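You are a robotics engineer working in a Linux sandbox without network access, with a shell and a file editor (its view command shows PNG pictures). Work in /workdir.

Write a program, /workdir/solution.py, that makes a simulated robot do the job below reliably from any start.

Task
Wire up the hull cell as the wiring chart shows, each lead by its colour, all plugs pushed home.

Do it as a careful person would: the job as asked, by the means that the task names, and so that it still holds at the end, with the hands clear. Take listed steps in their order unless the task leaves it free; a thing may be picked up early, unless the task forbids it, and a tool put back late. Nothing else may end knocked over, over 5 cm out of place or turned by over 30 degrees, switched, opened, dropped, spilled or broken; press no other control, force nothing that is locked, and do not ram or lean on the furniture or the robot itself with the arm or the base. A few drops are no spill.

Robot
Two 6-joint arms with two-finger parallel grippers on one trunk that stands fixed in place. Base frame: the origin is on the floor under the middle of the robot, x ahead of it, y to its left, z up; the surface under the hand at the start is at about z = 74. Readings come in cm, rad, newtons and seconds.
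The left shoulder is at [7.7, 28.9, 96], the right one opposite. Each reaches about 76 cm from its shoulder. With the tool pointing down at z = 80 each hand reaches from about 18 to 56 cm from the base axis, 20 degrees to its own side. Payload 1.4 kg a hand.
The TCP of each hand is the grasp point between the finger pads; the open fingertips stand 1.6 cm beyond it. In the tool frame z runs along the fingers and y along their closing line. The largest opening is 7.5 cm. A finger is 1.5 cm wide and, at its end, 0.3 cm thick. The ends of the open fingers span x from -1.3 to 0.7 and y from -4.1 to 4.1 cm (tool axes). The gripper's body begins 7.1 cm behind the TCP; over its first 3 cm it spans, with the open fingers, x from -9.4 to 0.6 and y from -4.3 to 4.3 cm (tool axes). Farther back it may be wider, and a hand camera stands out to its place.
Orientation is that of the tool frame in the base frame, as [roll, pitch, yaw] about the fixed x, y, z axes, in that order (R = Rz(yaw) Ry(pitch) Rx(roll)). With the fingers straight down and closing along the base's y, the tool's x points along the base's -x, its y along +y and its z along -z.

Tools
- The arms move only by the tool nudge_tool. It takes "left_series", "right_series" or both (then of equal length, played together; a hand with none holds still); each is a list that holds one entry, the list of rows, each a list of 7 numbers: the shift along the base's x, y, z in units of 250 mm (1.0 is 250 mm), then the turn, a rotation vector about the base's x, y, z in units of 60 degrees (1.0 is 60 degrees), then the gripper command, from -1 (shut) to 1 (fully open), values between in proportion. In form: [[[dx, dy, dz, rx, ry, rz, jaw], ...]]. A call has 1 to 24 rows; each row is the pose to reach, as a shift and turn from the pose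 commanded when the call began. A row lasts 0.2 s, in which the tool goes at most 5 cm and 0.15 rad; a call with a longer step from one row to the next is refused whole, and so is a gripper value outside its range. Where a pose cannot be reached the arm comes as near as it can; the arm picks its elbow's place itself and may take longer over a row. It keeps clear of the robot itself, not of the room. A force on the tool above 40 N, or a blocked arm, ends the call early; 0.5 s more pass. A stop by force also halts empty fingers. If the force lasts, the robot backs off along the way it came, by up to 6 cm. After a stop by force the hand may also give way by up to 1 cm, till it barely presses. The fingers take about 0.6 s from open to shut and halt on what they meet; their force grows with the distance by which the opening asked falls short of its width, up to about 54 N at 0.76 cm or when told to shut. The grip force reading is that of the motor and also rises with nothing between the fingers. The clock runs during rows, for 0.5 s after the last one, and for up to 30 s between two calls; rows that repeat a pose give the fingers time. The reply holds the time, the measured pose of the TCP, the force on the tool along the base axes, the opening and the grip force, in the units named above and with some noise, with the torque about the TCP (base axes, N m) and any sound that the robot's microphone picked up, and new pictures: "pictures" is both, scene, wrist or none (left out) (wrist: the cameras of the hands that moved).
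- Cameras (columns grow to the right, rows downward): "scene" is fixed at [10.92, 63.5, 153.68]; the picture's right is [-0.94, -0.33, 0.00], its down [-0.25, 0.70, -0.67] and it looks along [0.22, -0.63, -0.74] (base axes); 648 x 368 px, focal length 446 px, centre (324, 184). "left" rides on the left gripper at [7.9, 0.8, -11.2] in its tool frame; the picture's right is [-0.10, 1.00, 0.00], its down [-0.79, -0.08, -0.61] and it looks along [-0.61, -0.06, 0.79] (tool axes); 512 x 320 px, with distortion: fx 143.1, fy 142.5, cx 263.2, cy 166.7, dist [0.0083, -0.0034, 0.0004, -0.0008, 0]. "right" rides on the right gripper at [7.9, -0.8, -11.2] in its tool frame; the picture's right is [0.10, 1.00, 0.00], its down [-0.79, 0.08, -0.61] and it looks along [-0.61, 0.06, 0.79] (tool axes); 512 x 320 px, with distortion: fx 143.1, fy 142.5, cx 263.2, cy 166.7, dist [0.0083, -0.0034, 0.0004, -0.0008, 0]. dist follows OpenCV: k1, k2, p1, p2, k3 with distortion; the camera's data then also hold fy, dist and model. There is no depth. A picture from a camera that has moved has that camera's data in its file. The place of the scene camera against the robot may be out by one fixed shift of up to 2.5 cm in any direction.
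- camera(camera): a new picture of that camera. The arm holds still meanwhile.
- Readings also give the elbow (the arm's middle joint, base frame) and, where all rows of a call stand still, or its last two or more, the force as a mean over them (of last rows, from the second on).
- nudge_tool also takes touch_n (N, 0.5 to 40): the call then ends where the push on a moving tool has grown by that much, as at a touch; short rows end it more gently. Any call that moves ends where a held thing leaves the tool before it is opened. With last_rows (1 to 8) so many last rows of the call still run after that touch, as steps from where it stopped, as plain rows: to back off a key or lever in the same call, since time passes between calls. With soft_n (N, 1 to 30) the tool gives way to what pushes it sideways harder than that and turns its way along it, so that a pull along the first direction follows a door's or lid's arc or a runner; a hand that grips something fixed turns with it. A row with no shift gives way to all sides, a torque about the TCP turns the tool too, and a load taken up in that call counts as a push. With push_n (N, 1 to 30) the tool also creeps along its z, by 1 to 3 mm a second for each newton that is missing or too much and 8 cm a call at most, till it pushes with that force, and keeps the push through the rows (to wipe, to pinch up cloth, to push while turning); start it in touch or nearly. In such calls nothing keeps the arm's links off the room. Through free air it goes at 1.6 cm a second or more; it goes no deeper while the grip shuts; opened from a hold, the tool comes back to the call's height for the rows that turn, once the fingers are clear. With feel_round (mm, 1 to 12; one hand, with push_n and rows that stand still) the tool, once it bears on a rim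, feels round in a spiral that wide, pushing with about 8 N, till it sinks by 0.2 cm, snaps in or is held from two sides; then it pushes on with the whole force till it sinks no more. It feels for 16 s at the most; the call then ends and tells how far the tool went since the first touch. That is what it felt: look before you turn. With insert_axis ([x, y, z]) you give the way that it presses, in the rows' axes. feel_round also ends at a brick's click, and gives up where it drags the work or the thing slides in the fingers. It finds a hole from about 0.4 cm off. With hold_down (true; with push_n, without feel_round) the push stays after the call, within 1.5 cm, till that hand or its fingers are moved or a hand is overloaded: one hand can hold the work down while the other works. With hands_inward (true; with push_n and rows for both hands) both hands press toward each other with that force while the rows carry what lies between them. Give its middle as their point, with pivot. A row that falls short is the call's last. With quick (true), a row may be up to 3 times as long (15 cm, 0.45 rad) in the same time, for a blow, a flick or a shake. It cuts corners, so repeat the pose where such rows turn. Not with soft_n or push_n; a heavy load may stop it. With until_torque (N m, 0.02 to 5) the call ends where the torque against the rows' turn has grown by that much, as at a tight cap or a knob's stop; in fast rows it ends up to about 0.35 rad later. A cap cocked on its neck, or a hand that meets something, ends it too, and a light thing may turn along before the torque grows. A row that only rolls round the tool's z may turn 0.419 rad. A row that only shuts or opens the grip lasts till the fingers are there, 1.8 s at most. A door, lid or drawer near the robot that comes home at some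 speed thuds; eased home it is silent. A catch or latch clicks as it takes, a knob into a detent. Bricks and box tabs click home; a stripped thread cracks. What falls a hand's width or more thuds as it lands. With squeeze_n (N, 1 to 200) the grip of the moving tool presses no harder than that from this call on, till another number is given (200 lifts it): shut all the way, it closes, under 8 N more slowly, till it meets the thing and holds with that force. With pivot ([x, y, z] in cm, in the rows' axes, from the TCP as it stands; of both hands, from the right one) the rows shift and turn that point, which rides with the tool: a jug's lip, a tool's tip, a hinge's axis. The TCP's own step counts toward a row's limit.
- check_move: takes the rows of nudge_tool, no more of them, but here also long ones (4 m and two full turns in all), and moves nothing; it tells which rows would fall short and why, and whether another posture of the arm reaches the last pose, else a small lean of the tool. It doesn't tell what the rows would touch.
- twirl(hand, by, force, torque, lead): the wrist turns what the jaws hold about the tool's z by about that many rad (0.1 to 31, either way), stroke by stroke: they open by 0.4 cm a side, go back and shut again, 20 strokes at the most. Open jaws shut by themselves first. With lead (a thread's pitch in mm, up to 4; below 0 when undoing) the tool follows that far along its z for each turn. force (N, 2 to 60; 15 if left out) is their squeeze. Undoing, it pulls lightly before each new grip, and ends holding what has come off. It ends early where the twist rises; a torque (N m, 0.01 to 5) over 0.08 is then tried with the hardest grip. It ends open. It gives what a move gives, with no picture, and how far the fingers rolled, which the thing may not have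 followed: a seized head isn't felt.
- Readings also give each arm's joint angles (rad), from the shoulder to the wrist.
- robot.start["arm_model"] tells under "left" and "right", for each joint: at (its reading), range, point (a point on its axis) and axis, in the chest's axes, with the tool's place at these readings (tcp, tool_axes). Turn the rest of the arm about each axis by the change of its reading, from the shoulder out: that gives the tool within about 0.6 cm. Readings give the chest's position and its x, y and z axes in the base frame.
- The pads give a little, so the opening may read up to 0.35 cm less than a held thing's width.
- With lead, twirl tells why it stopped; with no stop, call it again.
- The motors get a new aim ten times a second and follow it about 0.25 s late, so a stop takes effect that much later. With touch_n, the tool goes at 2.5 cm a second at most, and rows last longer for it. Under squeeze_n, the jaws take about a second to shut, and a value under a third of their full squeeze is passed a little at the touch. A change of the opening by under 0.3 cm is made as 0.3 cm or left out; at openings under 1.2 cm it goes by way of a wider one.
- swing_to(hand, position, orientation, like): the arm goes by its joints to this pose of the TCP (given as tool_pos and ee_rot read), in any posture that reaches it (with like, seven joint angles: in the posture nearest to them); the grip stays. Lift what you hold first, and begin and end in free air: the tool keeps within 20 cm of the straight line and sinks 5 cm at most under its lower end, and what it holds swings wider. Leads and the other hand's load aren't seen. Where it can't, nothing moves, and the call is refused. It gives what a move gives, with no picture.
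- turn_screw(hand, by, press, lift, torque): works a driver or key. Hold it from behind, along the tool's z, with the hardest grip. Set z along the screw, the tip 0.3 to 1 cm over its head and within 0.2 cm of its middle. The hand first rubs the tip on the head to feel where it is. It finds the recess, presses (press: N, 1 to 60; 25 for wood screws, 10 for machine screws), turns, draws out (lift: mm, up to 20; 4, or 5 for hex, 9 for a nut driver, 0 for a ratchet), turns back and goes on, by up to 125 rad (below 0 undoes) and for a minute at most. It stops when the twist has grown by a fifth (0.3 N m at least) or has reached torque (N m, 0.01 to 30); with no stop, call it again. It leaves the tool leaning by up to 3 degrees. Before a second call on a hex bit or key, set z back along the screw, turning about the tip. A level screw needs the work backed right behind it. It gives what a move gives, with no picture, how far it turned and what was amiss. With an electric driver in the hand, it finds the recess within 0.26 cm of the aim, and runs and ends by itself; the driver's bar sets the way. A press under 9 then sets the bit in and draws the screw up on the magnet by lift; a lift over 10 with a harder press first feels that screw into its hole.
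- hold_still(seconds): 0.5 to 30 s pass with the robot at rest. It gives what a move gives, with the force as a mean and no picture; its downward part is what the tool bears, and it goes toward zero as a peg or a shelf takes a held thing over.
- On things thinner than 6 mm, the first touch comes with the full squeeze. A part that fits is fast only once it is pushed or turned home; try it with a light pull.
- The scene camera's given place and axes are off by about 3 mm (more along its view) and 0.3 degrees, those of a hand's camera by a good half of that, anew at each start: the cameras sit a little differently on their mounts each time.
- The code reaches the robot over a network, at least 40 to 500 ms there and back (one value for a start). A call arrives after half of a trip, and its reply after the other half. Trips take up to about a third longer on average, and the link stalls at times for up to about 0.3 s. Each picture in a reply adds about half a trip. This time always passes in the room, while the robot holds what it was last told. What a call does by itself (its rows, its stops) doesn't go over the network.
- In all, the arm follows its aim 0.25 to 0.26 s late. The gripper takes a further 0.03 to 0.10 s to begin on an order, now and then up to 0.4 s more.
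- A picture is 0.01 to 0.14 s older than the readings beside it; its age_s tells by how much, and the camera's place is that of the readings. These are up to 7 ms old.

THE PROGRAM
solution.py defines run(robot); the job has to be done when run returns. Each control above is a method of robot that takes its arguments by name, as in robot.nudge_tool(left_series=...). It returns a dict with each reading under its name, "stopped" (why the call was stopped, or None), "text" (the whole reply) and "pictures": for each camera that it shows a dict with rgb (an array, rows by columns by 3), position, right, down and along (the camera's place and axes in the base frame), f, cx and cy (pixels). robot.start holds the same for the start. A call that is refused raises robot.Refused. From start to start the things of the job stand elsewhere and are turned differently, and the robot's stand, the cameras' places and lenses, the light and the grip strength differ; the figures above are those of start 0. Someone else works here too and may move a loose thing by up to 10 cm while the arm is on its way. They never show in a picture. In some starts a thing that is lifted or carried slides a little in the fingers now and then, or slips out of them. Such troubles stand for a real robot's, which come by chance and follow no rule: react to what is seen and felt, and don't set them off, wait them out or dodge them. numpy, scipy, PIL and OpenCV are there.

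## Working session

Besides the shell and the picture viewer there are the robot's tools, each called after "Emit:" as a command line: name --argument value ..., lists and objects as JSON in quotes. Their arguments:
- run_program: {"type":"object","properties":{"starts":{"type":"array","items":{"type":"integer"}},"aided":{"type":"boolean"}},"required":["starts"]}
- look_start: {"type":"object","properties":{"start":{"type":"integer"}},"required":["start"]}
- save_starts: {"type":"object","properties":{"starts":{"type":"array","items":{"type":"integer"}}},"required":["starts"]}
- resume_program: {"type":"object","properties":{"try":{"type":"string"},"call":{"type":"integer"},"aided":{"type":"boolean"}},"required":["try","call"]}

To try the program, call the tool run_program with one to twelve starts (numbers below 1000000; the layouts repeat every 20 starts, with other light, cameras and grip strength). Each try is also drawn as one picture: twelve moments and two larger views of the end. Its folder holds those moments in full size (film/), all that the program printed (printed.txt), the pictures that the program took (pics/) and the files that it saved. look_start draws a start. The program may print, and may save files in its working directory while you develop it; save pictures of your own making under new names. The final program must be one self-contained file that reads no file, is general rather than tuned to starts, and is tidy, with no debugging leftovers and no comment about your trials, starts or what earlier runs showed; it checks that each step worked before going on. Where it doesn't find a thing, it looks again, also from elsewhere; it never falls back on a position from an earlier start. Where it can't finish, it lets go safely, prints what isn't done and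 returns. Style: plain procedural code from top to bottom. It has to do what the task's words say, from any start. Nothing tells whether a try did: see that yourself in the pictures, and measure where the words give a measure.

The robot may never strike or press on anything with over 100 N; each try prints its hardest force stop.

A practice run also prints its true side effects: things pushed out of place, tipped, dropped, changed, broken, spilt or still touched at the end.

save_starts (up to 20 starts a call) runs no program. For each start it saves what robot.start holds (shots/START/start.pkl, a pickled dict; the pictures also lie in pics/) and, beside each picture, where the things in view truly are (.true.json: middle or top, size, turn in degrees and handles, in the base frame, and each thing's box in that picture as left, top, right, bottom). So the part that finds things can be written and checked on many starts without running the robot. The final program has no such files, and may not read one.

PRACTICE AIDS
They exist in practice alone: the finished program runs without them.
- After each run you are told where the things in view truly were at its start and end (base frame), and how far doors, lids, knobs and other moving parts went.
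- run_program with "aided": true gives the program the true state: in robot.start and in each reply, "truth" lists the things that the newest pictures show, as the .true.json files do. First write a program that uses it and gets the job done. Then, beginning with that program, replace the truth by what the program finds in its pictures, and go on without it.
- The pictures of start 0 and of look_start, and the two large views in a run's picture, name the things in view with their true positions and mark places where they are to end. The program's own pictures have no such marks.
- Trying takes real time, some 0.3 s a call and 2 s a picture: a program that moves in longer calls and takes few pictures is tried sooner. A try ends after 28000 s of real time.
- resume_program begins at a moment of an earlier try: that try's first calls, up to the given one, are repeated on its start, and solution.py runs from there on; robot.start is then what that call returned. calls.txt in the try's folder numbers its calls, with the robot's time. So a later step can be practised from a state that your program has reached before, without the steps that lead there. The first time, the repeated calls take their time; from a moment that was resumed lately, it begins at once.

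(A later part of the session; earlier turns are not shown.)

```bash
cd /workdir && cat parts/j_insert.py parts/k_run.py dev/full.py dev/dbg.py
```

```text
# ---------------------------------------------------------------- pushing a plug home

def plugging_pose(job, hand, socket, place):
    """The tool's pose when the held plug lies along the socket's axis, at place from its seat."""
    return seated_pose(job, socket) @ pose(place) @ inverse(job["arms"][hand]["held"]["grip"])


def pin_place(job, hand, socket):
    """How far the held plug's pin is from where it is when seated, in the device's axes."""
    plug = inverse(seated_pose(job, socket)) @ tool_pose(job, hand) @ job["arms"][hand]["held"]["grip"]
    return carry(plug, (BODY + PIN, 0, 0)) - (BODY + PIN, 0, 0)


def press(job, hand, socket, place, force, rows=10):
    """Aim the joints so that with the pin at place they give just that force, and the plug stays straight."""
    arm = job["arms"][hand]
    joints = joints_for(job, hand, plugging_pose(job, hand, socket, place), arm["joints"], 0)
    if joints is None:
        raise Trouble("the socket is out of reach")
    tool, slope = jacobian(arm, joints)
    force, lever = seated_pose(job, socket)[:3, :3] @ force, carry(tool @ arm["held"]["grip"], (BODY, 0, 0)) - tool[:3, 3]
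    torque = slope.T @ np.r_[force, np.cross(lever, force)] / 100
    shake(job, hand, joints + arm["droop"] + torque / STIFFNESS, rows, 2)
    check_hold(job, hand)
    return pin_place(job, hand, socket)


def loosen_device(job, device, shift, swing):
    """Allow for the device having moved by about this much."""
    part = device_part(device)
    job["covariance"][part, part] += doubt(shift, shift, swing)


def sight_socket(job, hand, socket):
    """Look at the socket; if it isn't where it was, search for its device."""
    device = SOCKETS[socket][0]
    view = look(job, hand)
    if socket not in view["sighting"][3]:
        loosen_device(job, device, 0.7, 5 * DEG)
        view["sighting"] = sight_sockets(job, view)
    if socket not in view["sighting"][3] and search_device(view, device) is not None:
        loosen_device(job, device, 6, 20 * DEG)
        view["sighting"] = sight_sockets(job, view, [device])
    return view


def line_up(job, hand, socket):
    """Bring the pin just before the socket, seeing both in one picture on the way."""
    for _ in range(3):
        before = seated_pose(job, socket)
        if pin_place(job, hand, socket)[2] > 2:
            travel(job, hand, plugging_pose(job, hand, socket, (-6.5, 0, 3)))
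        slide(job, hand, plugging_pose(job, hand, socket, (-6.4, 0, -0.5)))
        check_hold(job, hand)
        see_held(job, sight_socket(job, hand, socket))
        if distance_between(before, seated_pose(job, socket)) < 1.5:
            break
    settle(job, hand, plugging_pose(job, hand, socket, (-PIN - 0.9, 0, -2.0)), 0.4)
    view = sight_socket(job, hand, socket)
    see_held(job, view)
    say("lined up", list(view["sighting"][3]))
    if socket not in view["sighting"][3]:
        raise Trouble("the socket is not to be seen")
    settle(job, hand, plugging_pose(job, hand, socket, (-PIN - 0.6, 0, 0)), 0.2)


def likeliest_spot(tried, spread):
    """Where the hole most likely is, given where the pin has stood on the panel."""
    spots = np.array(list(itertools.product(np.arange(-0.7, 0.71, 0.05), repeat=2)))
    chance = np.exp(-0.5 * ((spots / spread) ** 2).sum(1))
    for spot in tried:
        chance *= 1 - 0.8 * np.exp(-0.5 * ((spots - spot) ** 2).sum(1) / 0.14 ** 2)
    return spots[chance.argmax()]


def find_hole(job, hand, socket):
    """Rub the pin lightly over the panel till a firmer push makes it sink in. Returns whether it did."""
    spread = (0.3 if job["arms"][hand]["held"]["colour"] == "black" else 0.2, 0.2)
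    tried, target, lead = [], np.zeros(2), np.zeros(2)
    place = press(job, hand, socket, (-PIN, 0, 0), (1, 0, 0))
    for _ in range(14):
        lead = np.clip(lead + 0.6 * (target - place[1:]), -0.6, 0.6)
        place = press(job, hand, socket, (place[0] + 0.2, *(target + lead)), (1, 0, 0))
        pushed = press(job, hand, socket, place + (0.2, 0, 0), (8, 0, 0), 8)
        note("rub", target, lead, place, pushed)
        if pushed[0] - place[0] > 0.4:
            say("entered", len(tried), place, pushed)
            return True
        tried.append(place[1:])
        target = likeliest_spot(tried, spread)
    return False


def push_home(job, hand, socket):
    """Push harder and harder till the plug snaps in. Bearing down as well keeps a light device from sliding."""
    start = place = pin_place(job, hand, socket)
    for force in (11, 13, 15, 17, 19, 21, 23, 26, 29):
        place = press(job, hand, socket, (place[0] + 0.2, *start[1:]), (force, 0, -min(force - 9, 14)), 6)
        note("push", force, place)
        if "snap" in str(job["reply"].get("heard")):
            say("snap", force, place)
            return True
        if place[0] - start[0] > 2:
            break
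    return False


def plug_in(job, hand, socket):
    """Carry the held plug to the socket, push it home and let go of it."""
    arm = job["arms"][hand]
    for _ in range(3):
        line_up(job, hand, socket)
        home = find_hole(job, hand, socket) and push_home(job, hand, socket)
        loosen_device(job, SOCKETS[socket][0], 0.1, 0.7 * DEG)
        place = press(job, hand, socket, pin_place(job, hand, socket) - (0.3, 0, 0), (0, 0, 0), 6)
        if home:
            set_fingers(job, hand, 3.0)
            arm["held"] = None
            job["plugged"].add(socket)
            slide(job, hand, shifted(tool_pose(job, hand), seated_pose(job, socket)[:3, :3] @ (-3, 0, 5)))
            return
        for _ in range(4):
            if place[0] > -PIN - 0.3:
                place = press(job, hand, socket, place - (0.3, 0, 0), (-6, 0, 0), 6)
    raise Trouble("the plug won't go in")


# ---------------------------------------------------------------- the job

def free_hand(job, hand):
    """After a step that failed: lay down what the hand still holds, and lift the hand clear."""
    arm = job["arms"][hand]
    if arm["held"] and arm["gap"] > 0.9:
        tool = tool_pose(job, hand)
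        if clearance(tool, hand_points(1.4), device_boxes(job)) < 4:
            slide(job, hand, shifted(tool, (-5, 0, 2)))
        rise(job, hand, 82)
        put_down(job, hand, arm["held"]["from"])
    elif arm["held"]:
        arm["held"] = None
        set_fingers(job, hand, 3.5)
    rise(job, hand)


def take_step(job, step):
    hand = step["hand"]
    stage = (hand, step["plug"]["colour"])
    try:
        if not go_to_plug(job, step):
            return
        pick(job, step)
        mark(job, "picked")
        if step["socket"]:
            stage = (hand, step["socket"])
            plug_in(job, hand, step["socket"])
        else:
            put_down(job, hand, step["place"])
    except Trouble as trouble:
        say("TROUBLE", trouble)
        job["misses"].append((stage, step["plug"]["pose"], step["grip"]))
        free_hand(job, hand)


def wire_up(job):
    searches = 0
    for _ in range(60):
        mark(job, "step")
        if len(job["plugged"]) == len(SOCKETS):
            return
        begun = [colour for colour in CHART if len(free_sockets(job, colour)) == 1]
        lost = any(all(plug["colour"] != colour for plug in job["loose"]) for colour in begun)
        step = None if searches == 0 and (lost or not job["loose"]) else plan(job)
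        if step is None:
            if searches == 8:
                return
            say("search", searches)
            search_table(job, searches)
            searches += 1
        else:
            tell(step)
            take_step(job, step)
            searches = 0


def run(robot):
    job = new_job(Spy(robot))
    try:
        survey(job); say("devices", job["state"][18:])
        wire_up(job)
        for hand in HANDS: park(job, hand)
    except Exception: loud(traceback.format_exc()[-600:])
    finally: dump(); brief(job)
# ---------------------------------------------------------------- debugging
import pickle, time, traceback, sys, copy
np.set_printoptions(precision=2, suppress=True, linewidth=220)
LOG = {"f": None, "n": 0, "replies": [], "job": None, "marks": [], "views": []}
def fmt(a): return [("%.2f" % x if isinstance(x, (float, np.floating)) else x) for x in a]
def note(*a):
    if LOG["f"] is None: LOG["f"] = open("notes.txt", "w")
    print("[%d]" % LOG["n"], *fmt(a), file=LOG["f"], flush=True)
def say(*a): note("*", *a)
def loud(*a): say(*a); print("[%d]" % LOG["n"], *fmt(a))
def tell(step):
    g = step["grip"]; p = step["plug"]
    say("STEP", p["colour"], p["pose"][:2, 3], round(heading(p["pose"]) / DEG), step["hand"], step["socket"] or ("shift", step["place"][:2, 3]), "skew/tilt/lean", [round(g[k] / DEG) for k in ("skew", "tilt", "lean")], "back" * g["back"], "high" * (g["high"] > 0), "clutter", clutter(p, g), "cost", step["cost"])
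def slim(job):
    j = {k: v for k, v in job.items() if k not in ("robot", "reply", "loose")}
    j = copy.deepcopy(j); j["loose"] = [dict(p, view=p["view"]["n"]) for p in job["loose"]]
    return j
def mark(job, name):
    LOG["marks"].append((LOG["n"], name, slim(job))); note("mark", name)
def seen(job, view):
    view["n"] = LOG["n"]
    LOG["views"].append(dict({k: v for k, v in view.items() if k not in ("tone", "level", "bright")}, job=slim(job), truth=LOG["replies"][-1][2].get("truth")))
class Spy:
    def __init__(self, robot): self.r = robot; self.start = robot.start; self.Refused = robot.Refused; LOG["replies"].append(("start", {}, dict(robot.start)))
    def __getattr__(self, name):
        def call(**kw):
            r = getattr(self.r, name)(**kw); LOG["n"] += 1
            LOG["replies"].append((name, kw, dict(r)))
            if name == "nudge_tool":
                h = "left" if "left_series" in kw else "right"
                note("   ", h[0], len(kw[h + "_series"][0]), "t", r["time"], r[h + "_tool_pos"], "F", r[h + "_ft_force"], "gap", r[h + "_finger_gap"], r[h + "_grip_force"], r["stopped"] or "", r.get("heard") or "")
            return r
        return call
def dump():
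    pickle.dump([(a, b, {k: v for k, v in r.items() if k != "pictures" or a == "start"}) for a, b, r in LOG["replies"]], open("log.pkl", "wb"))
    pickle.dump(LOG["marks"], open("marks.pkl", "wb")); pickle.dump(LOG["views"], open("views.pkl", "wb"))
def revive(job, v):
    w = new_view(job, v["hand"], v["lens"]); w.update({k: v[k] for k in v if k not in ("job",)}); return w
def restore(robot, run, call):
    import glob
    d = glob.glob(f"/workdir/runs/{run}*")[0]
    job = [m[2] for m in pickle.load(open(d + "/marks.pkl", "rb")) if m[0] == call][-1]
    LOG["views"] = [v for v in pickle.load(open(d + "/views.pkl", "rb")) if v["n"] <= call]; V = {v["n"]: v for v in LOG["views"]}
    for p in job["loose"]: p["view"] = revive(job, V[p["view"]])
    job["robot"] = Spy(robot); LOG["n"] = call
    if "left_tool_pos" in robot.start: take_in(job, robot.start)
    return job
def brief(job):
    L = open("notes.txt").read().split("\n")
    loud("plugged", len(job["plugged"]), "steps", sum("STEP" in l for l in L), "cpu", round(time.process_time()), [l.split("TROUBLE ")[1][:28] for l in L if "TROUBLE" in l][:8])
```

```bash
cd /workdir && cat parts/b_shapes.py parts/c_vision.py parts/d_devices.py
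```

```text
# ---------------------------------------------------------------- shapes

def circle(x, radius, count=16):
    angles = np.arange(count) * 2 * np.pi / count
    return np.c_[np.full(count, x), radius * np.cos(angles), radius * np.sin(angles)]


def plug_shape():
    """The corners of a plug's two convex parts: the body with its rounded edges, and the sleeve."""
    signs = np.array(list(itertools.product((-1, 1), repeat=3)))
    body = np.vstack([signs * (np.array([BODY, HALF, HALF]) - 0.15 * (1 - row)) for row in np.eye(3)])
    return [body, np.vstack([circle(-BODY, 0.5), circle(-BODY - SLEEVE, 0.28)])]


def finger_shape(gap):
    """The corners of the convex parts of the fingers in the tool frame: both tips, then both roots."""
    tip = [(0.7, 0.0, 1.6), (0.7, 0.25, 1.6), (-1.3, 0.1, 1.6), (0.45, 0.85, -0.75), (-3.2, 0.2, -0.75)]
    root = [(0.45, 0.85, -0.75), (-3.2, 0.2, -0.75), (0.45, 2.8, -5.0), (0.7, 2.6, -7.0), (-9.4, 0.2, -4.8)]
    return [(np.array(part) + (0, gap / 2, 0)) * (1, side, 1) for part in (tip, root) for side in (1, -1)]


# ---------------------------------------------------------------- pictures

def new_view(job, hand, picture):
    """A hand camera's picture with its pose and colour maps.

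    "tone" is near 1 on a lead's colour whatever the shade; "level" mixes linearly and serves for edges.
    """
    rgb = picture["rgb"].astype(np.float32)
    grey = rgb.mean(2)
    low, high = np.percentile(grey, (55, 95))
    red, green, blue = np.moveaxis(rgb / np.median(rgb[(grey >= low) & (grey <= high)], axis=0), 2, 0)
    top = np.maximum(np.maximum(red, green), blue)
    level = {"red": red - np.maximum(green, blue), "yellow": np.minimum(red, green) - blue,
             "blue": blue - 0.75 * red - 0.25 * green, "black": 1 - (red + green + blue) / 3}
    tone = {colour: np.clip((level[colour] / (top + 0.08) - floor) / 0.25, 0, 1)
            for colour, floor in (("red", 0.22), ("yellow", 0.2), ("blue", 0.2))}
    tone["black"] = np.clip((0.66 - top) / 0.24, 0, 1) * (1 - np.max(list(tone.values()), axis=0))
    arm, tool = job["arms"][hand], tool_pose(job, hand)
    return {"hand": hand, "lens": picture, "tone": tone, "level": level, "bright": top, "gap": arm["gap"],
            "tool": tool, "camera": tool @ arm["mount"]}


def project(lens, camera, points):
    local = (points - camera[:3, 3]) @ camera[:3, :3]
    depth = np.maximum(local[..., 2], 1e-2)
    a, b = local[..., 0] / depth, local[..., 1] / depth
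    k1, k2, p1, p2, k3 = lens["dist"]
    r2 = np.minimum(a * a + b * b, 6)
    scale = 1 + r2 * (k1 + r2 * (k2 + r2 * k3))
    return np.stack([lens["cx"] + lens["f"] * (a * scale + 2 * p1 * a * b + p2 * (r2 + 2 * a * a)),
                     lens["cy"] + lens["fy"] * (b * scale + 2 * p2 * a * b + p1 * (r2 + 2 * b * b))], -1)


def pixels_of(view, points):
    return project(view["lens"], view["camera"], points)


def rays_of(view, pixels):
    """Base frame directions through pixels, scaled to unit depth."""
    lens = view["lens"]
    matrix = np.array([[lens["f"], 0, lens["cx"]], [0, lens["fy"], lens["cy"]], [0, 0, 1]])
    plain = cv2.undistortPoints(np.asarray(pixels, float)[:, None], matrix, np.asarray(lens["dist"], float))[:, 0]
    return np.c_[plain, np.ones(len(plain))] @ view["camera"][:3, :3].T


def sample(image, pixels, beyond=0.0):
    return ndimage.map_coordinates(image, [pixels[..., 1], pixels[..., 0]], order=1, cval=beyond)


def outline(pixels):
    return pixels[cv2.convexHull(pixels.astype(np.float32), returnPoints=False).ravel()]


def outlines(view, frame, parts):
    return [outline(pixels_of(view, carry(frame, part))) for part in parts]


def sides(polygon):
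    """Each side's length and outward normal."""
    side = np.roll(polygon, -1, 0) - polygon
    length = np.hypot(*side.T) + 1e-9
    return length, np.c_[side[:, 1], -side[:, 0]] / length[:, None]


def outside(polygons, pixels):
    """How far pixels lie outside a union of convex polygons (below 0: inside)."""
    distance = np.full(pixels.shape[:-1], 1e3)
    for polygon in polygons:
        normals = sides(polygon)[1]
        distance = np.minimum(distance, (pixels @ normals.T - (polygon * normals).sum(1)).max(-1))
    return distance


def rim(polygons):
    """Points about a pixel apart round the union of polygons, with their outward normals."""
    points, normals = [], []
    for polygon in polygons:
        length, normal = sides(polygon)
        ends = np.cumsum(length)
        spots = np.linspace(0, ends[-1], int(np.clip(ends[-1], 16, 200)), endpoint=False)
        side = np.searchsorted(ends, spots)
        back = (ends[side] - spots) / length[side]
        points.append(polygon[side] * back[:, None] + np.roll(polygon, -1, 0)[side] * (1 - back[:, None]))
        normals.append(normal[side])
    points, normals = np.vstack(points), np.vstack(normals)
    free = outside(polygons, points + normals) > 0.3
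    return points[free], normals[free]


def edges_near(view, colour, polygons, covers, reach):
    """Where the colour ends, within reach of the polygons' rim and clear of the covers."""
    points, normals = rim(polygons)
    steps = np.arange(-reach - 1, reach + 1.01, 0.5)
    profile = sample(view["level"][colour], points[:, None] + normals[:, None] * steps[:, None], np.nan)
    fall = np.nan_to_num(profile[:, :-2] - profile[:, 2:])
    best = fall[:, 1:-1].argmax(1) + 1
    before, peak, after = (fall[np.arange(len(fall)), best + k] for k in (-1, 0, 1))
    offset = steps[best + 1] + 0.25 * (after - before) / np.maximum(2 * peak - before - after, 1e-6)
    edges = points + normals * offset[:, None]
    good = (peak >= np.maximum(before, after)) & (peak > 0.035)
    good &= sample(view["tone"][colour], edges - 1.5 * normals) > 0.3
    good &= sample(view["tone"][colour], edges + 2 * normals, 1.0) < (0.9 if colour == "black" else 0.6)
    return edges[good & (np.minimum(outside(covers, edges), outside(covers, edges + 1.5 * normals)) > 1)]


def fit_outline(view, colour, shape, guess, prior, covers, reaches=(2.5, 1.5, 1.5)):
    """Fit the numbers that shape() turns into polygons to the colour's edges; prior is their covariance.

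    Returns the numbers, their covariance and how many edge points agree, or None.
    """
    guess, root = np.r_[guess, -0.6], block_diag(np.linalg.cholesky(prior), 0.25)    # the last: blur, in pixels
    change = np.zeros(len(guess))

    def misfit(change):
        numbers = guess + root @ change
        error = (outside(shape(numbers[:-1]), edges) - numbers[-1]) / 0.4
        return np.r_[error / (1 + error ** 2) ** 0.35, change]

    for reach in reaches:
        edges = edges_near(view, colour, shape((guess + root @ change)[:-1]), covers, reach)
        if len(edges) < 6:
            return None
        result = least_squares(misfit, change, method="lm", xtol=1e-3, ftol=1e-3, max_nfev=100)
        change = result.x
    covariance = root @ np.linalg.inv(result.jac.T @ result.jac) @ root.T
    agree = int((np.abs(result.fun[:len(edges)]) < 1.1).sum())
    return (guess + root @ change)[:-1], covariance[:-1, :-1], agree
# ---------------------------------------------------------------- finding the sockets

def hand_covers(view):
    """The parts of a picture that the camera's own gripper hides."""
    rail = np.array(list(itertools.product((-9.4, 1.5), (-4.6, 4.6), (-7.0, -10.0))))
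    return outlines(view, view["tool"], finger_shape(view["gap"]) + [rail])


def plug_covers(view, frames):
    return [polygon for frame in frames if carry(inverse(view["camera"]), frame[:3, 3])[2] > 3.5
            for polygon in outlines(view, frame, plug_shape())]


def ring_match(view, colour, inner, outer):
    """How much more of the colour there is at the inner pixels than at the outer ones."""
    return sample(view["tone"][colour], inner).mean(-1) - sample(view["tone"][colour], outer).mean(-1)


def search_device(view, device):
    """The pose in which the device's panel best matches the picture, or None."""
    rings = [SOCKETS[socket][1:] for socket in sockets_of(device)]
    seeds = []
    for colour, offset in rings:
        if colour != "black":
            smooth = cv2.GaussianBlur(view["tone"][colour], (0, 0), 3)
            rows, columns = np.nonzero((smooth > 0.3) & (smooth >= ndimage.maximum_filter(smooth, 5)))
            if len(rows):
                rays = rays_of(view, np.c_[columns, rows])
                spots = (view["camera"][:3, 3] + rays[:, None] * np.geomspace(8, 55, 50)[:, None]).reshape(-1, 3)
                spots = spots[(np.abs(spots[:, 2] - TABLE - SOCKET_HEIGHT) < 4) & (np.abs(spots[:, 0] - 50) < 20)]
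                for yaw in np.arange(-48, 49, 8) * DEG:
                    middle = spots - offset * np.array([-np.sin(yaw), np.cos(yaw), 0])
                    seeds.append(np.c_[middle, np.full(len(spots), yaw)])
    if not sum(map(len, seeds)):
        return None

    def score(guesses):
        left = np.c_[-np.sin(guesses[:, 3]), np.cos(guesses[:, 3]), np.zeros(len(guesses))]

        def pixels(spots):
            return pixels_of(view, guesses[:, None, :3] + left[:, None] * spots[:, 1:2] + spots * (0, 0, 1))

        matches = [ring_match(view, colour, pixels(circle(0, 0.65, 8) + (0, offset, 0)),
                              pixels(circle(0, 1.5, 8) + (0, offset, 0))) for colour, offset in rings]
        panel = np.array([(0, offset + side, -1.5) for _, offset in rings for side in (-2.2, 2.2)])
        dark = sample(view["tone"]["black"], pixels(panel), 0.5).mean(-1)
        return (np.min(matches, axis=0) + np.mean(matches, axis=0)) / 2 - (1 - dark if device == "ammeter" else dark) / 2

    guesses = np.vstack(seeds)
    scatter = np.random.default_rng(0).normal(size=(1, 100, 4)) * (0.25, 0.25, 0.15, 3 * DEG)
    for keep in (20, 5, 2):
        best = guesses[np.argsort(-score(guesses))[:keep]]
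        guesses = np.vstack([best, (best[:, None] + scatter).reshape(-1, 4)])
    scores = score(guesses)
    note("search", device, scores.max())
    x, y, z, yaw = guesses[scores.argmax()]
    return flat_pose(x, y, z - SOCKET_HEIGHT, yaw) if scores.max() > 0.55 else None


def measure_ring(view, socket, frame, covers, reach):
    """The pixel of a socket's middle, expected at frame, with its covariance; or None."""
    colour, eye = SOCKETS[socket][1], carry(inverse(frame), view["camera"][:3, 3])
    if -eye[0] < 0.45 * np.linalg.norm(eye) or (frame[:3, 3] - view["camera"][:3, 3]) @ view["camera"][:3, 2] < 4:
        return None
    middle = pixels_of(view, frame[:3, 3])
    edge, inner, outer = (pixels_of(view, carry(frame, circle(0, radius, 24))) for radius in (RING_RADIUS, 0.65, 1.45))
    size = np.array(view["bright"].shape[::-1])
    if (outer < 0).any() or (outer >= size).any():
        return None
    inner, outer = (points[outside(covers, points) > 1.5] for points in (inner, outer))
    if min(len(inner), len(outer)) < 6:
        return None
    shifts = np.array(list(itertools.product(range(-reach, reach + 1), repeat=2)), float)
    match = ring_match(view, colour, inner + shifts[:, None], outer + shifts[:, None])
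    if match.max() < 0.5:
        return None
    shift = shifts[match > match.max() - 0.05].mean(0)
    fit = fit_outline(view, colour, lambda n: [outline(middle + n[:2] + n[2] * (edge - middle))],
                      np.r_[shift, 1], doubt(2, 2, 0.03), covers)
    if fit is None or abs(fit[0][2] - 1) > 0.2 or fit[2] < max(8, 0.2 * sides(outline(edge))[0].sum()):
        return None
    return middle + fit[0][:2], fit[1][:2, :2] + 0.2 ** 2 * np.eye(2)


def absorb(job, sightings, prior, covariance):
    """Correct the joint offsets and the devices' poses by the ring pixels measured in some pictures.

    Each picture has its own play in the joints. Rings that don't agree with the rest are struck out.
    """
    prior = np.r_[prior, np.zeros(6 * len(sightings))]
    covariance = block_diag(covariance, np.diag(np.tile(SLACK, len(sightings)) ** 2))
    state = np.r_[job["state"], prior[27:]]

    def predict(state):
        pixels = []
        for (hand, joints, lens, rings), slack in zip(sightings, state[27:].reshape(-1, 6)):
            camera = true_pose(job, hand, joints + slack, state) @ job["arms"][hand]["mount"]
            pixels += [project(lens, camera, socket_pose(state, socket)[:3, 3]) for socket in rings]
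        return np.concatenate(pixels)

    while entries := [(rings, socket) for *_, rings in sightings for socket in rings]:
        seen = np.concatenate([rings[socket][0] for rings, socket in entries])
        noise = block_diag(*[rings[socket][1] for rings, socket in entries])
        for _ in range(3):
            expected = predict(state)
            slope = np.array([predict(state + 1e-4 * row) - expected for row in np.eye(len(state))]).T / 1e-4
            surprise = seen - expected + slope @ (state - prior)
            weight = np.linalg.inv(slope @ covariance @ slope.T + noise)
            state = prior + covariance @ slope.T @ weight @ surprise
        misfit = (np.abs(weight @ surprise) / np.sqrt(np.diag(weight))).reshape(-1, 2).max(1)
        note("absorb", [e[1] for e in entries], misfit.round(1))
        if misfit.max() < 4.5:
            job["state"], job["arms"][sightings[-1][0]]["slack"] = state[:27], state[-6:]
            job["covariance"] = (covariance - covariance @ slope.T @ weight @ slope @ covariance)[:27, :27]
            return
        rings, socket = entries[misfit.argmax()]
        del rings[socket]


def place_device(job, device, frame):
    """Take frame as the device's rough pose and forget what was known of it."""
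    part = device_part(device)
    job["state"][part] = frame[0, 3], frame[1, 3], heading(frame)
    job["covariance"][part, :] = job["covariance"][:, part] = 0
    job["covariance"][part, part] = np.diag([10.0, 10.0, 0.5]) ** 2
    job["found"].add(device)


def sight_sockets(job, view, search=()):
    """Measure the free sockets in view and learn from them; the devices named in search may be anywhere."""
    held = job["arms"][view["hand"]]["held"]
    plugs = [seated_pose(job, socket) for socket in job["plugged"]] + ([view["tool"] @ held["grip"]] if held else [])
    covers = hand_covers(view) + plug_covers(view, plugs)
    rings = {}
    for device in DEVICES:
        frame = search_device(view, device) if device in search else None
        if frame is not None and device not in job["found"]:
            place_device(job, device, frame)
        if device in job["found"]:
            frame = device_pose(job["state"], device) if frame is None else frame
            for socket in sockets_of(device):
                spot = frame @ pose((0, SOCKETS[socket][2], SOCKET_HEIGHT))
                ring = None if socket in job["plugged"] else measure_ring(view, socket, spot, covers, 6)
                if ring is not None:
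                    rings[socket] = ring
    arm = job["arms"][view["hand"]]
    sighting = (view["hand"], arm["joints"] + arm["lash"], view["lens"], rings)
    absorb(job, [sighting], job["state"], job["covariance"])
    view["tool"] = tool_pose(job, view["hand"])
    view["camera"] = view["tool"] @ arm["mount"]
    view["covers"] = hand_covers(view) + plug_covers(view, [seated_pose(job, socket) for socket in job["plugged"]])
    return sighting


def seated_pose(job, socket):
    return socket_pose(job["state"], socket) @ pose((-BODY, 0, 0))
```

```bash
cd /workdir && cat parts/e_plugs.py dev/lib.py dev/t17.py dev/t18.py dev/mont.py; ls runs; ls runs/024_start14 | head -30
```

```text
# ---------------------------------------------------------------- finding the plugs

def device_boxes(job):
    return [(device_pose(job["state"], device), (0, -width / 2, 0), (depth, width / 2, height))
            for device, (depth, width, height) in DEVICES.items() if device in job["found"]]


def free_sockets(job, colour):
    return [socket for socket in CHART[colour] if socket not in job["plugged"]]


def in_sight(job, view, spots, limit):
    """Which spots the picture shows, from no farther than limit."""
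    eye, free = view["camera"][:3, 3], np.ones(view["bright"].shape, np.float32)
    for polygon in view["covers"]:
        cv2.fillConvexPoly(free, polygon.round().astype(np.int32), 0)
    distance = np.linalg.norm(spots - eye, axis=-1)
    seen = (sample(cv2.erode(free, np.ones((7, 7))), pixels_of(view, spots)) > 0.9) & (distance < limit)
    seen &= (spots - eye) @ view["camera"][:3, 2] > 0.35 * distance
    for box in device_boxes(job) + [SLAB]:
        seen &= ~box_hides(eye, spots, box)
    return seen


def cord_behind(view, colour, frame):
    """How clearly a cord of the colour leads away from the sleeve, from 0 to 1."""
    bends, bearings = np.meshgrid(np.linspace(-0.25, 0.25, 11), np.linspace(-0.5, 0.5, 11))
    angles = bearings.reshape(-1, 1) + bends.reshape(-1, 1) * np.arange(6)
    along = np.stack([-np.cos(angles), np.sin(angles), 0 * angles], -1)
    line = np.cumsum(along, 1) - (BODY + SLEEVE, 0, 0.3)
    across = np.cross((0, 0, 0.9), along)
    level = view["level"][colour]
    middle, left, right = (sample(level, pixels_of(view, carry(frame, line + side * across)), np.nan) for side in (0, 1, -1))
    ridge = (middle - (left + right) / 2) / max(0.7 * sample(level, pixels_of(view, frame[None, :3, 3]))[0], 0.1)
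    return np.nan_to_num(np.clip(ridge, -0.3, 1), nan=0.35).mean(1).max()


def match_plug(view, colour, spot, yaws):
    """The score and pose of the plug lying near spot that best matches the picture."""
    eye, tone, best = view["camera"][:3, 3], view["tone"][colour], (-1, None)
    scale = view["lens"]["f"] / ((spot - eye) @ view["camera"][:3, 2])
    shifts = np.array(list(itertools.product(np.arange(-0.6, 0.61, 0.2), repeat=2))) * scale
    body = np.array(list(itertools.product((-1.2, -0.4, 0.4, 1.2), (-0.45, 0.45), (-0.45, 0.45))))
    neck = np.array([(-BODY - 0.4, 0, 0), (-BODY - 0.8, 0, 0), (-BODY - SLEEVE, 0, 0)])
    for yaw in yaws:
        frame = flat_pose(*spot, yaw)
        points, normals = rim(outlines(view, frame, plug_shape()))
        around = (points + normals * max(0.3 * scale, 1.5))[::len(points) // 30 + 1]
        around = around[outside(view["covers"], around) > 2]
        if len(around) > 8:
            inside, sleeve = (sample(tone, pixels_of(view, carry(frame, part)) + shifts[:, None]).mean(1)
                              for part in (body, neck))
            score = 0.8 * inside + 0.2 * sleeve - sample(tone, around + shifts[:, None]).mean(1)
            ray = rays_of(view, [pixels_of(view, spot) + shifts[score.argmax()]])[0]
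            frame = flat_pose(*(eye + ray * (spot[2] - eye[2]) / ray[2]), yaw)
            best = max(best, (score.max() + 0.3 * cord_behind(view, colour, frame), frame), key=lambda entry: entry[0])
    return best


def fit_plug(view, colour, frame, prior, covers, reaches=(2.5, 1.5, 1.5)):
    """Refine a plug's pose; prior is the covariance of its shifts and turns, about its own axes."""
    def moved(numbers):
        return frame @ pose(numbers[:3], turn(numbers[3:]))

    fit = fit_outline(view, colour, lambda numbers: outlines(view, moved(numbers), plug_shape()),
                      np.zeros(6), prior, covers, reaches)
    if fit is None:
        return None
    points = rim(outlines(view, moved(fit[0]), plug_shape()))[0]
    points = points[((points > 3) & (points + 4 < view["bright"].shape[::-1])).all(1)]
    return {"colour": colour, "pose": moved(fit[0]), "doubt": fit[1], "view": view,
            "range": np.linalg.norm(frame[:3, 3] - view["camera"][:3, 3]),
            "share": fit[2] / max((outside(covers, points) > 2.5).sum(), 12)}


def plugs_in(view, colour, spots, seen):
    """The plugs of a colour that lie at any of the seen spots, which form a grid over the table."""
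    tone = sample(view["tone"][colour], pixels_of(view, spots))
    heap = cv2.GaussianBlur(tone, (0, 0), 2.4)
    peak = heap - cv2.GaussianBlur(tone, (0, 0), 8)
    seen = seen & (heap > 0.55) & (peak > 0.25) & (peak >= ndimage.maximum_filter(peak, 13))
    plugs = []
    for spot in spots[seen][np.argsort(-peak[seen])][:8]:
        score, frame = match_plug(view, colour, spot, np.arange(0, 360, 15) * DEG)
        plug = None
        if score > 0.65:
            plug = fit_plug(view, colour, frame, doubt(0.6, 0.6, 0.2, 0.05, 0.06, 0.2), view["covers"])
        note("plug", colour, spot, score, plug and plug["share"], plug and cord_behind(view, colour, plug["pose"]), plug and plug["pose"][:3, 3], plug and heading(plug["pose"]) / DEG, plug and plug["range"])
        if plug and plug["share"] > 0.5 and cord_behind(view, colour, plug["pose"]) > 0.25:
            if all(distance_between(plug["pose"], other["pose"]) > 1.2 for other in plugs):
                plugs.append(plug)
    return plugs


def note_plugs(job, view, fresh=True):
    """Bring the list of loose plugs up to date; unless fresh, what was seen from closer by stands."""
    spots = np.stack(np.meshgrid(np.arange(13, 66, 0.25), np.arange(-55, 65, 0.25), TABLE + HALF, indexing="ij"), -1)[:, :, 0]
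    seen = in_sight(job, view, spots, 34)
    found = [plug for colour in CHART if free_sockets(job, colour) for plug in plugs_in(view, colour, spots, seen)]
    for old in job["loose"]:
        same = [plug for plug in found if plug["colour"] == old["colour"] and distance_between(plug["pose"], old["pose"]) < 4]
        if same and all(old["range"] < plug["range"] - (12 if fresh else 0) for plug in same):
            found = [plug for plug in found if not any(plug is other for other in same)] + [old]
        elif not same and not (fresh and in_sight(job, view, old["pose"][None, :3, 3], 25)[0]):
            found.append(old)
    job["loose"] = found


import glob,pickle,sys,types,numpy as np,cv2
np.set_printoptions(precision=2,suppress=True,linewidth=200)
src=''.join(open(f).read() for f in sorted(glob.glob('/workdir/parts/[a-y]_*.py')))
def note(*a):pass
exec(compile(src,'parts','exec'),globals())
def load(run): return pickle.load(open(glob.glob(f'/workdir/runs/{run}*/log.pkl')[0],'rb'))
def job_of(start): return new_job(types.SimpleNamespace(start=start))
def shot(i): return pickle.load(open(f'/workdir/shots/{i}/start.pkl','rb'))
def draw(view,polys,pts=(),box=None,s=5,size=50,gamma=.8):
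    P=np.vstack(polys) if len(polys) else None
    if box is None:c=P.mean(0).astype(int);box=(c[0]-size,c[1]-size*3//4,c[0]+size,c[1]+size*3//4)
    x0,y0,x1,y1=box
    a=cv2.copyMakeBorder(view['lens']['rgb'][...,::-1].copy(),200,200,200,200,0)[y0+200:y1+200,x0+200:x1+200]
    a=cv2.resize((255*(a/255.)**gamma).astype(np.uint8),None,fx=s,fy=s,interpolation=cv2.INTER_CUBIC)
    for p in polys:cv2.polylines(a,[np.round(((p-[x0,y0]+.5)*s-.5)*8).astype(np.int32)],True,(0,255,0),1,cv2.LINE_AA,3)
    for p in pts:cv2.circle(a,tuple(np.round((p-[x0,y0]+.5)*s-.5).astype(int).tolist()),1,(255,0,255),-1)
    return np.ascontiguousarray(a[::-1,::-1])
def label(a,t):cv2.putText(a,t,(3,13),0,.45,(255,0,255),1);return a
def sheet(ims,cols,f='/workdir/tmp/a.png'):
    ims=list(ims)
    while len(ims)%cols:ims.append(ims[0]*0)
    cv2.imwrite(f,np.vstack([np.hstack(ims[i:i+cols]) for i in range(0,len(ims),cols)]))
from kin import things
FACE={'rectifier':8,'hull cell':6,'ammeter':5.5}
def true_device(t):
    a=np.radians(t['yaw']+90);return np.array([t['centre'][0]-FACE[t['name']]*np.cos(a),t['centre'][1]-FACE[t['name']]*np.sin(a),wrapped(a)])
def true_plugs(T):
    out=[]
    for t in T:
        if 'plug' in t['name']:
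            c=t['name'].split()[0];ld=[l for l in T if l['name']==c+' lead']
            if not ld:continue
            e=min(np.array(ld[0]['corners']),key=lambda e:np.linalg.norm(e-t['centre']));d=np.array(t['centre'])-e;d/=np.linalg.norm(d)
            out.append((c,np.array(t['centre'])-.1*d,d))
    return out
from lib import *
def truth_job(st):
    job=job_of(shot(st));T=things(st)
    for t in T:
        if t['name'] in FACE:job['state'][device_part(t['name'])]=true_device(t);job['found'].add(t['name'])
    plugs=[{'colour':c,'pose':flat_pose(p[0],p[1],74.7,np.arctan2(d[1],d[0]))} for c,p,d in true_plugs(T)]
    return job,plugs

if __name__=='__main__':
  for st in range(20):
    job,plugs=truth_job(st);s=''
    for so in SOCKETS:
        s+=' '+so[:3]+':'
        for h in HANDS:
            best=None
            for roll in (0,20,-20):
                Q=[joints_for(job,h,seated_pose(job,so)@pose(p,turn((roll*DEG,0,0)))@inverse(GRIP),None,0.1) for p in ((-6.4,0,0),(-2.1,0,-2),(1,0,0))]
                if all(q is not None for q in Q) and Q[2][2]>0.7: best=roll;break
            s+='' if best is None else h[0].upper() if best==0 else h[0]
    s+=' |'
    for p in sorted(plugs,key=lambda p:(p['colour'],-p['pose'][1,3])):
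        s+=' '+p['colour'][:3]+('<' if heading(p['pose'])>0 else '>')
        for h in HANDS:
            for k,opts in enumerate(([(0,0)],[(a,0) for a in(12,-12,25,-25)],[(a,l) for a in(0,12,-12,25,-25) for l in (15,-15)])):
                ok=False
                for a,l in opts:
                    g=grasp_pose(p['pose']@flat_pose(0,0,0,a*DEG),46*DEG,l*DEG,3.5,1.8);G=[g,shifted(g,(0,0,8))]
                    Q=[joints_for(job,h,x,None,0.08) for x in G]
                    if all(q is not None and q[2]>0.3 for q in Q) and min(clearance(x,hand_points(3.5),device_boxes(job)+[SLAB]) for x in G)>0.8:ok=True;break
                if ok:s+=h[0].upper()+str(k);break
    print(st,s)
import time
from t17 import *
for st in range(20):
    job,plugs=truth_job(st);t0=time.time()
    v=new_view(job,'left',shot(st)['pictures']['left']);v['covers']=[];v['tone']={k:a*0 for k,a in v['tone'].items()}
    job['loose']=[dict(p,share=1,view=v) for p in plugs];s=''
    while job['loose']:
        step=plan(job)
        if step is None:s+=' STUCK';break
        p=step['plug'];g=step['grip'];job['loose']=[q for q in job['loose'] if q is not p]
        s+=' %s%s%s'%(p['colour'][:3],'<' if p['pose'][1,0]>0 else '>',step['hand'][0].upper())+(str([round(g[k]/DEG) for k in ('skew','tilt','lean')]).replace(' ','') if g['cost']>1.1 or not g['firm'] else 's' if g['cost'] else '')
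        if step['socket']:job['plugged'].add(step['socket']);s+=':'+step['socket'][:3]
        else:f=step['place']@grasp_pose(p['pose'],g)[1];job['loose'].append(dict(p,pose=flat_pose(*f[:3,3],heading(f))));s+='->%.0f,%.0f,%.0f'%(*f[:2,3],heading(f)/DEG)
    print(st,s,'%.0fs'%(time.time()-t0))
import sys,cv2,numpy as np
# mont.py out scale cols crop(x0,y0,x1,y1|-) flip files...
out,sc,cols,crop,flip=sys.argv[1:6];sc=float(sc);cols=int(cols)
ims=[]
for f in sys.argv[6:]:
    a=cv2.imread(f)
    if crop!='-':
        x0,y0,x1,y1=map(int,crop.split(','));a=a[y0:y1,x0:x1]
    if flip=='1':a=a[::-1,::-1]
    a=cv2.resize(np.ascontiguousarray(a),None,fx=sc,fy=sc,interpolation=cv2.INTER_CUBIC)
    cv2.putText(a,f.split('/')[-1][:-4],(3,14),0,.5,(255,0,255),1)
    ims.append(a)
H=max(a.shape[0] for a in ims);W=max(a.shape[1] for a in ims)
ims=[cv2.copyMakeBorder(a,0,H-a.shape[0],0,W-a.shape[1],0) for a in ims]
while len(ims)%cols:ims.append(ims[0]*0)
cv2.imwrite(out,np.vstack([np.hstack(ims[i:i+cols]) for i in range(0,len(ims),cols)]))
002_start1
003_start0
004_start0
004_start1
004_start4
004_start7
005_start0
005_start4
006_start0
007_start9
008_start1
009_start1
010_start1
011_start1
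012_start1
013_start1
014_start0
015_start0
016_start0
017_start0
018_start0
019_start0
020_start0
021_start0
022_start0
023_start0
024_start14
024_start6
calls.txt
film
film.png
log.pkl
marks.pkl
notes.txt
pics
printed.txt
solution.py
views.pkl
```

View /workdir/start0/pics/000_scene.png

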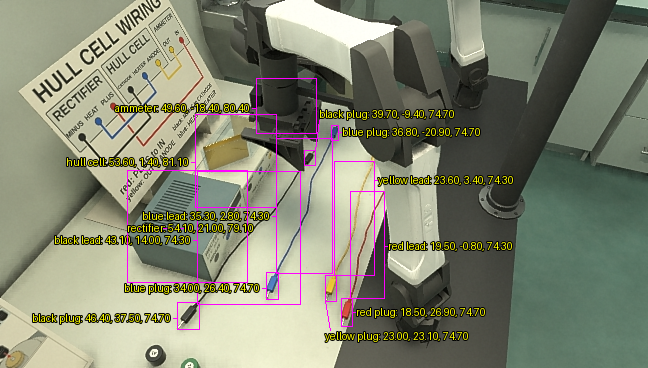

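```bash
cd /workdir && grep -F '] *' runs/024_start14/notes.txt | cut -c1-190 | head -120
```

```text
[31] * devices [47.27 31.23  0.01 48.71 11.02  0.03 49.93 -6.55 -0.14]
[31] * search 0
[44] * STEP blue [35.23 40.66] 97 left HEAT skew/tilt/lean [0, 46, 0]   clutter 0.03 cost -9.91
[46] * STEP black [30.75 36.88] 98 left MINUS skew/tilt/lean [0, 46, 0]   clutter 0.02 cost -9.79
[53] * gripped [-0.04  0.01 -0.18] 1.30 58.20
[57] * held 0.26 [ 0.    0.   -0.09] [ 0.38  4.06 -0.12]
[60] * held 0.27 [-0.01  0.   -0.17] [ 0.28  1.17 -0.99]
[60] * lined up ['MINUS', 'HEAT', 'PLUS', 'CATHODE', 'HEATER', 'ANODE', 'OUT']
[73] * entered 3 [-2.07  0.17  0.27] [-1.62  0.12  0.41]
[89] * held 0.24 [-0.03  0.    0.22] [ 0.2  -1.75 -0.65]
[92] * held 0.25 [-0.02  0.   -0.16] [ 0.06 -0.02 -0.69]
[92] * lined up ['HEAT', 'PLUS', 'CATHODE', 'HEATER', 'ANODE', 'OUT']
[92] * TROUBLE the socket is not to be seen
[101] * STEP blue [35.44 41.04] 94 left HEAT skew/tilt/lean [0, 46, 0]   clutter 0.00 cost -10.05
[109] * gripped [ 0.14 -0.08 -0.14] 1.30 57.70
[113] * held 0.66 [ 0.02 -0.25 -0.15] [-0.38  1.78  0.78]
[116] * held 0.58 [ 0.04  0.04 -0.01] [ 0.28 -4.42 -0.36]
[116] * lined up ['MINUS', 'HEAT', 'PLUS', 'CATHODE', 'HEATER', 'ANODE', 'OUT', 'IN']
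[150] * held 0.57 [ 0.   -0.06  0.04] [-0.17  1.75  0.61]
[153] * held 0.56 [ 0.   -0.01  0.02] [ 0.18 -1.84  0.66]
[153] * lined up ['MINUS', 'HEAT', 'PLUS', 'CATHODE', 'HEATER', 'ANODE', 'OUT', 'IN']
[188] * held 0.63 [0.02 0.07 0.01] [ 0.08  1.69 -1.84]
[192] * held 0.57 [ 0.02 -0.    0.02] [ 0.4   0.4  -1.04]
[192] * lined up ['MINUS', 'HEAT', 'PLUS', 'CATHODE', 'HEATER', 'ANODE', 'OUT', 'IN']
[198] * entered 1 [-1.23  0.04  0.07] [-0.73  0.13  0.09]
[212] * TROUBLE the plug won't go in
[220] * STEP black [ 36.  -10.6] -84 left CATHODE skew/tilt/lean [0, 46, 0]   clutter 0.00 cost -10.84
[227] * TROUBLE the arm was stopped: stopped in row 13 (left hand): the force on the tool passed its limit at 40 N (the readings are from after the stop); the commanded pose is now the measu
[228] * STEP black [38.43 56.4 ] -63 left CATHODE skew/tilt/lean [12, 46, 0]   clutter 0.08 cost -10.08
[231] * STEP blue [40.96 -6.04] -79 left HEATER skew/tilt/lean [0, 46, 0]   clutter 0.00 cost -9.53
[239] * gripped [-0.45  0.15 -0.1 ] 1.30 58.20
[243] * held 0.84 [-0.01 -0.27 -0.08] [-0.34  5.73 -0.42]
[246] * held 0.88 [-0.02 -0.02 -0.04] [ 0.45 -2.06 -0.64]
[246] * lined up ['MINUS', 'HEAT', 'PLUS', 'CATHODE', 'HEATER', 'ANODE', 'OUT', 'IN']
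[258] * entered 3 [-0.57  0.17 -0.03] [-0.06  0.03  0.14]
[263] * snap 19 [ 0.69  0.18 -0.01]
[266] * STEP blue [35.29 39.66] 95 left HEAT skew/tilt/lean [0, 46, 0]   clutter 0.00 cost -13.50
[268] * STEP blue [36.8  47.11] 70 left HEAT skew/tilt/lean [0, 46, 0]   clutter 0.00 cost -13.50
[270] * STEP blue [36.75 46.69] 69 left HEAT skew/tilt/lean [12, 46, 0]   clutter 0.25 cost -12.27
[277] * gripped [-0.51 -0.1  -0.11] 1.30 58.40
[281] * held 0.65 [ 0.01 -0.19 -0.03] [ 0.29  4.19 -0.94]
[284] * held 0.72 [ 0.02 -0.01  0.03] [-0.51 -1.47  0.03]
[284] * lined up ['MINUS', 'HEAT', 'PLUS', 'CATHODE', 'OUT']
[290] * entered 1 [-0.95 -0.08 -0.01] [-0.53  0.07  0.15]
[299] * snap 29 [0.5  0.03 0.08]
[302] * STEP black [30.59 35.39] 95 left MINUS skew/tilt/lean [-12, 46, 0]   clutter 0.00 cost -8.90
[309] * gripped [ 0.07 -0.25 -0.1 ] 1.30 58.40
[313] * held 0.31 [-0.03 -0.   -0.08] [ 0.5   1.96 -0.08]
[316] * held 0.25 [-0.02 -0.    0.01] [ 0.56 -0.81 -0.08]
[316] * lined up ['MINUS', 'PLUS', 'CATHODE', 'OUT']
[324] * entered 2 [-1.37  0.    0.06] [-0.96  0.24  0.13]
[329] * snap 19 [0.21 0.28 0.05]
[332] * STEP black [ 37.53 -23.97] 1 left CATHODE skew/tilt/lean [-25, 46, 0]   clutter 0.00 cost -13.20
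[335] * STEP black [36.82 -9.56] -69 left CATHODE skew/tilt/lean [-12, 46, 0]   clutter 0.03 cost -13.16
[337] * STEP red [23.23 51.35] 91 left PLUS skew/tilt/lean [0, 46, 0]   clutter 0.00 cost -8.46
[340] * STEP red [26.67 -4.12] -88 left IN skew/tilt/lean [0, 46, 0]   clutter 0.05 cost -7.79
[344] * STEP yellow [ 31.3  -12.84] -89 left OUT skew/tilt/lean [0, 46, 0]   clutter 0.00 cost -7.72
[351] * gripped [ 0.14  0.47 -0.24] 1.30 58.20
[355] * held 0.84 [-0.02 -0.26 -0.26] [-0.    0.48 -0.51]
[359] * held 0.83 [-0.    0.01 -0.01] [ 0.51 -0.98  0.1 ]
[359] * lined up ['CATHODE', 'ANODE', 'OUT', 'IN']
[365] * entered 1 [-0.7   0.31  0.04] [-0.15  0.19  0.22]
[372] * snap 23 [ 0.68  0.48 -0.07]
[375] * STEP yellow [30.45 26.02] 90 right ANODE skew/tilt/lean [-12, 46, 0]   clutter 0.39 cost -13.20
[380] * STEP yellow [25.43 25.59] 108 right ANODE skew/tilt/lean [0, 46, 0]   clutter 0.40 cost -13.38
[382] * STEP yellow [25.24 25.6 ] 108 right ANODE skew/tilt/lean [0, 46, 0]   clutter 1 cost -11.00
[390] * gripped [ 0.   -0.57 -0.82] 1.28 58.00
[394] * held 0.55 [-0.03 -0.1  -0.72] [ 0.06 -1.96  0.47]
[397] * held 0.85 [-0.03 -0.01 -0.14] [ 0.17  6.65 -0.28]
[397] * lined up ['PLUS', 'CATHODE', 'ANODE', 'IN']
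[404] * entered 1 [-0.83 -0.15 -0.08] [-0.28 -0.03 -0.03]
[407] * snap 15 [ 0.52 -0.18 -0.12]
[410] * STEP red [26.87 -4.25] -86 left IN skew/tilt/lean [-12, 46, 0]   clutter 0.27 cost -6.73
[420] * gripped [-0.2   0.57 -0.21] 1.32 58.30
[424] * held 0.80 [-0.   -0.23 -0.16] [-0.4  -1.5  -0.52]
[427] * held 0.85 [0.01 0.02 0.03] [ 0.07 -0.96 -0.38]
[427] * lined up ['IN']
[432] * entered 0 [-1.63  0.09  0.04] [-1.06  0.28  0.28]
[440] * snap 26 [ 0.36  0.7  -0.08]
[443] * STEP red [23.8  50.48] 93 left PLUS skew/tilt/lean [12, 46, 0]   clutter 0.50 cost -12.78
[446] * search 0
[449] * STEP black [33.47  1.14] -66 left CATHODE skew/tilt/lean [12, 46, 0]   clutter 0.94 cost -10.44
[453] * STEP black [33.03  1.31] 112 right CATHODE skew/tilt/lean [12, 46, 0]   clutter 0.71 cost -9.78
[458] * STEP black [32.7   1.68] -72 left CATHODE skew/tilt/lean [0, 46, 0]   clutter 1 cost -10.39
[463] * search 0
[465] * search 1
[467] * STEP black [33.34  0.34] -69 left CATHODE skew/tilt/lean [0, 46, 0]   clutter 1 cost -10.31
[469] * search 0
[471] * STEP black [33.47  0.15] -69 left CATHODE skew/tilt/lean [0, 46, 0]   clutter 1 cost -11.00
[473] * search 0
[475] * STEP black [33.49  0.14] -69 left CATHODE skew/tilt/lean [0, 46, 0]   clutter 1 cost -11.00
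[477] * search 0
[479] * STEP black [33.5   0.24] -69 left CATHODE skew/tilt/lean [0, 46, 0]   clutter 1 cost -10.77
[481] * search 0
[483] * STEP black [33.5  0.1] -69 left CATHODE skew/tilt/lean [0, 46, 0]   clutter 1 cost -11.00
[485] * search 0
[487] * STEP black [33.52  0.11] -69 left CATHODE skew/tilt/lean [0, 46, 0]   clutter 1 cost -11.00
[489] * search 0
[491] * STEP black [33.17  0.95] -69 left CATHODE skew/tilt/lean [-12, 46, 0]   clutter 0.89 cost -10.40
[493] * search 0
[495] * STEP black [33.49  0.15] -69 left CATHODE skew/tilt/lean [0, 46, 0]   clutter 1 cost -11.00
[497] * search 0
[499] * STEP black [33.49  0.2 ] -69 left CATHODE skew/tilt/lean [0, 46, 0]   clutter 1 cost -11.00
[501] * search 0
[503] * STEP black [33.19  1.04] -70 left CATHODE skew/tilt/lean [-12, 46, 0]   clutter 0.91 cost -10.24
[505] * search 0
[507] * STEP black [33.03  1.32] -70 left CATHODE skew/tilt/lean [-12, 46, 0]   clutter 0.94 cost -10.12
[509] * search 0
[511] * STEP black [33.37  0.48] -69 left CATHODE skew/tilt/lean [0, 46, 0]   clutter 1 cost -10.69
[513] * search 0
[515] * STEP black [33.52  0.12] -69 left CATHODE skew/tilt/lean [0, 46, 0]   clutter 1 cost -11.00
[517] * search 0
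[519] * STEP black [33.19  0.95] -70 left CATHODE skew/tilt/lean [-12, 46, 0]   clutter 0.87 cost -10.47
[521] * search 0
[523] * STEP black [33.49  0.12] -69 left CATHODE skew/tilt/lean [0, 46, 0]   clutter 1 cost -11.00
[525] * search 0
[527] * STEP black [33.52  0.1 ] -69 left CATHODE skew/tilt/lean [0, 46, 0]   clutter 1 cost -11.00
[529] * search 0
[531] * STEP black [33.38  0.16] -70 left CATHODE skew/tilt/lean [12, 46, 0]   clutter 0.89 cost -11.08
[535] * plugged 6 steps 40 cpu 664 ['the socket is not to be seen', "the plug won't go in", 'the arm was stopped: stopped']
```

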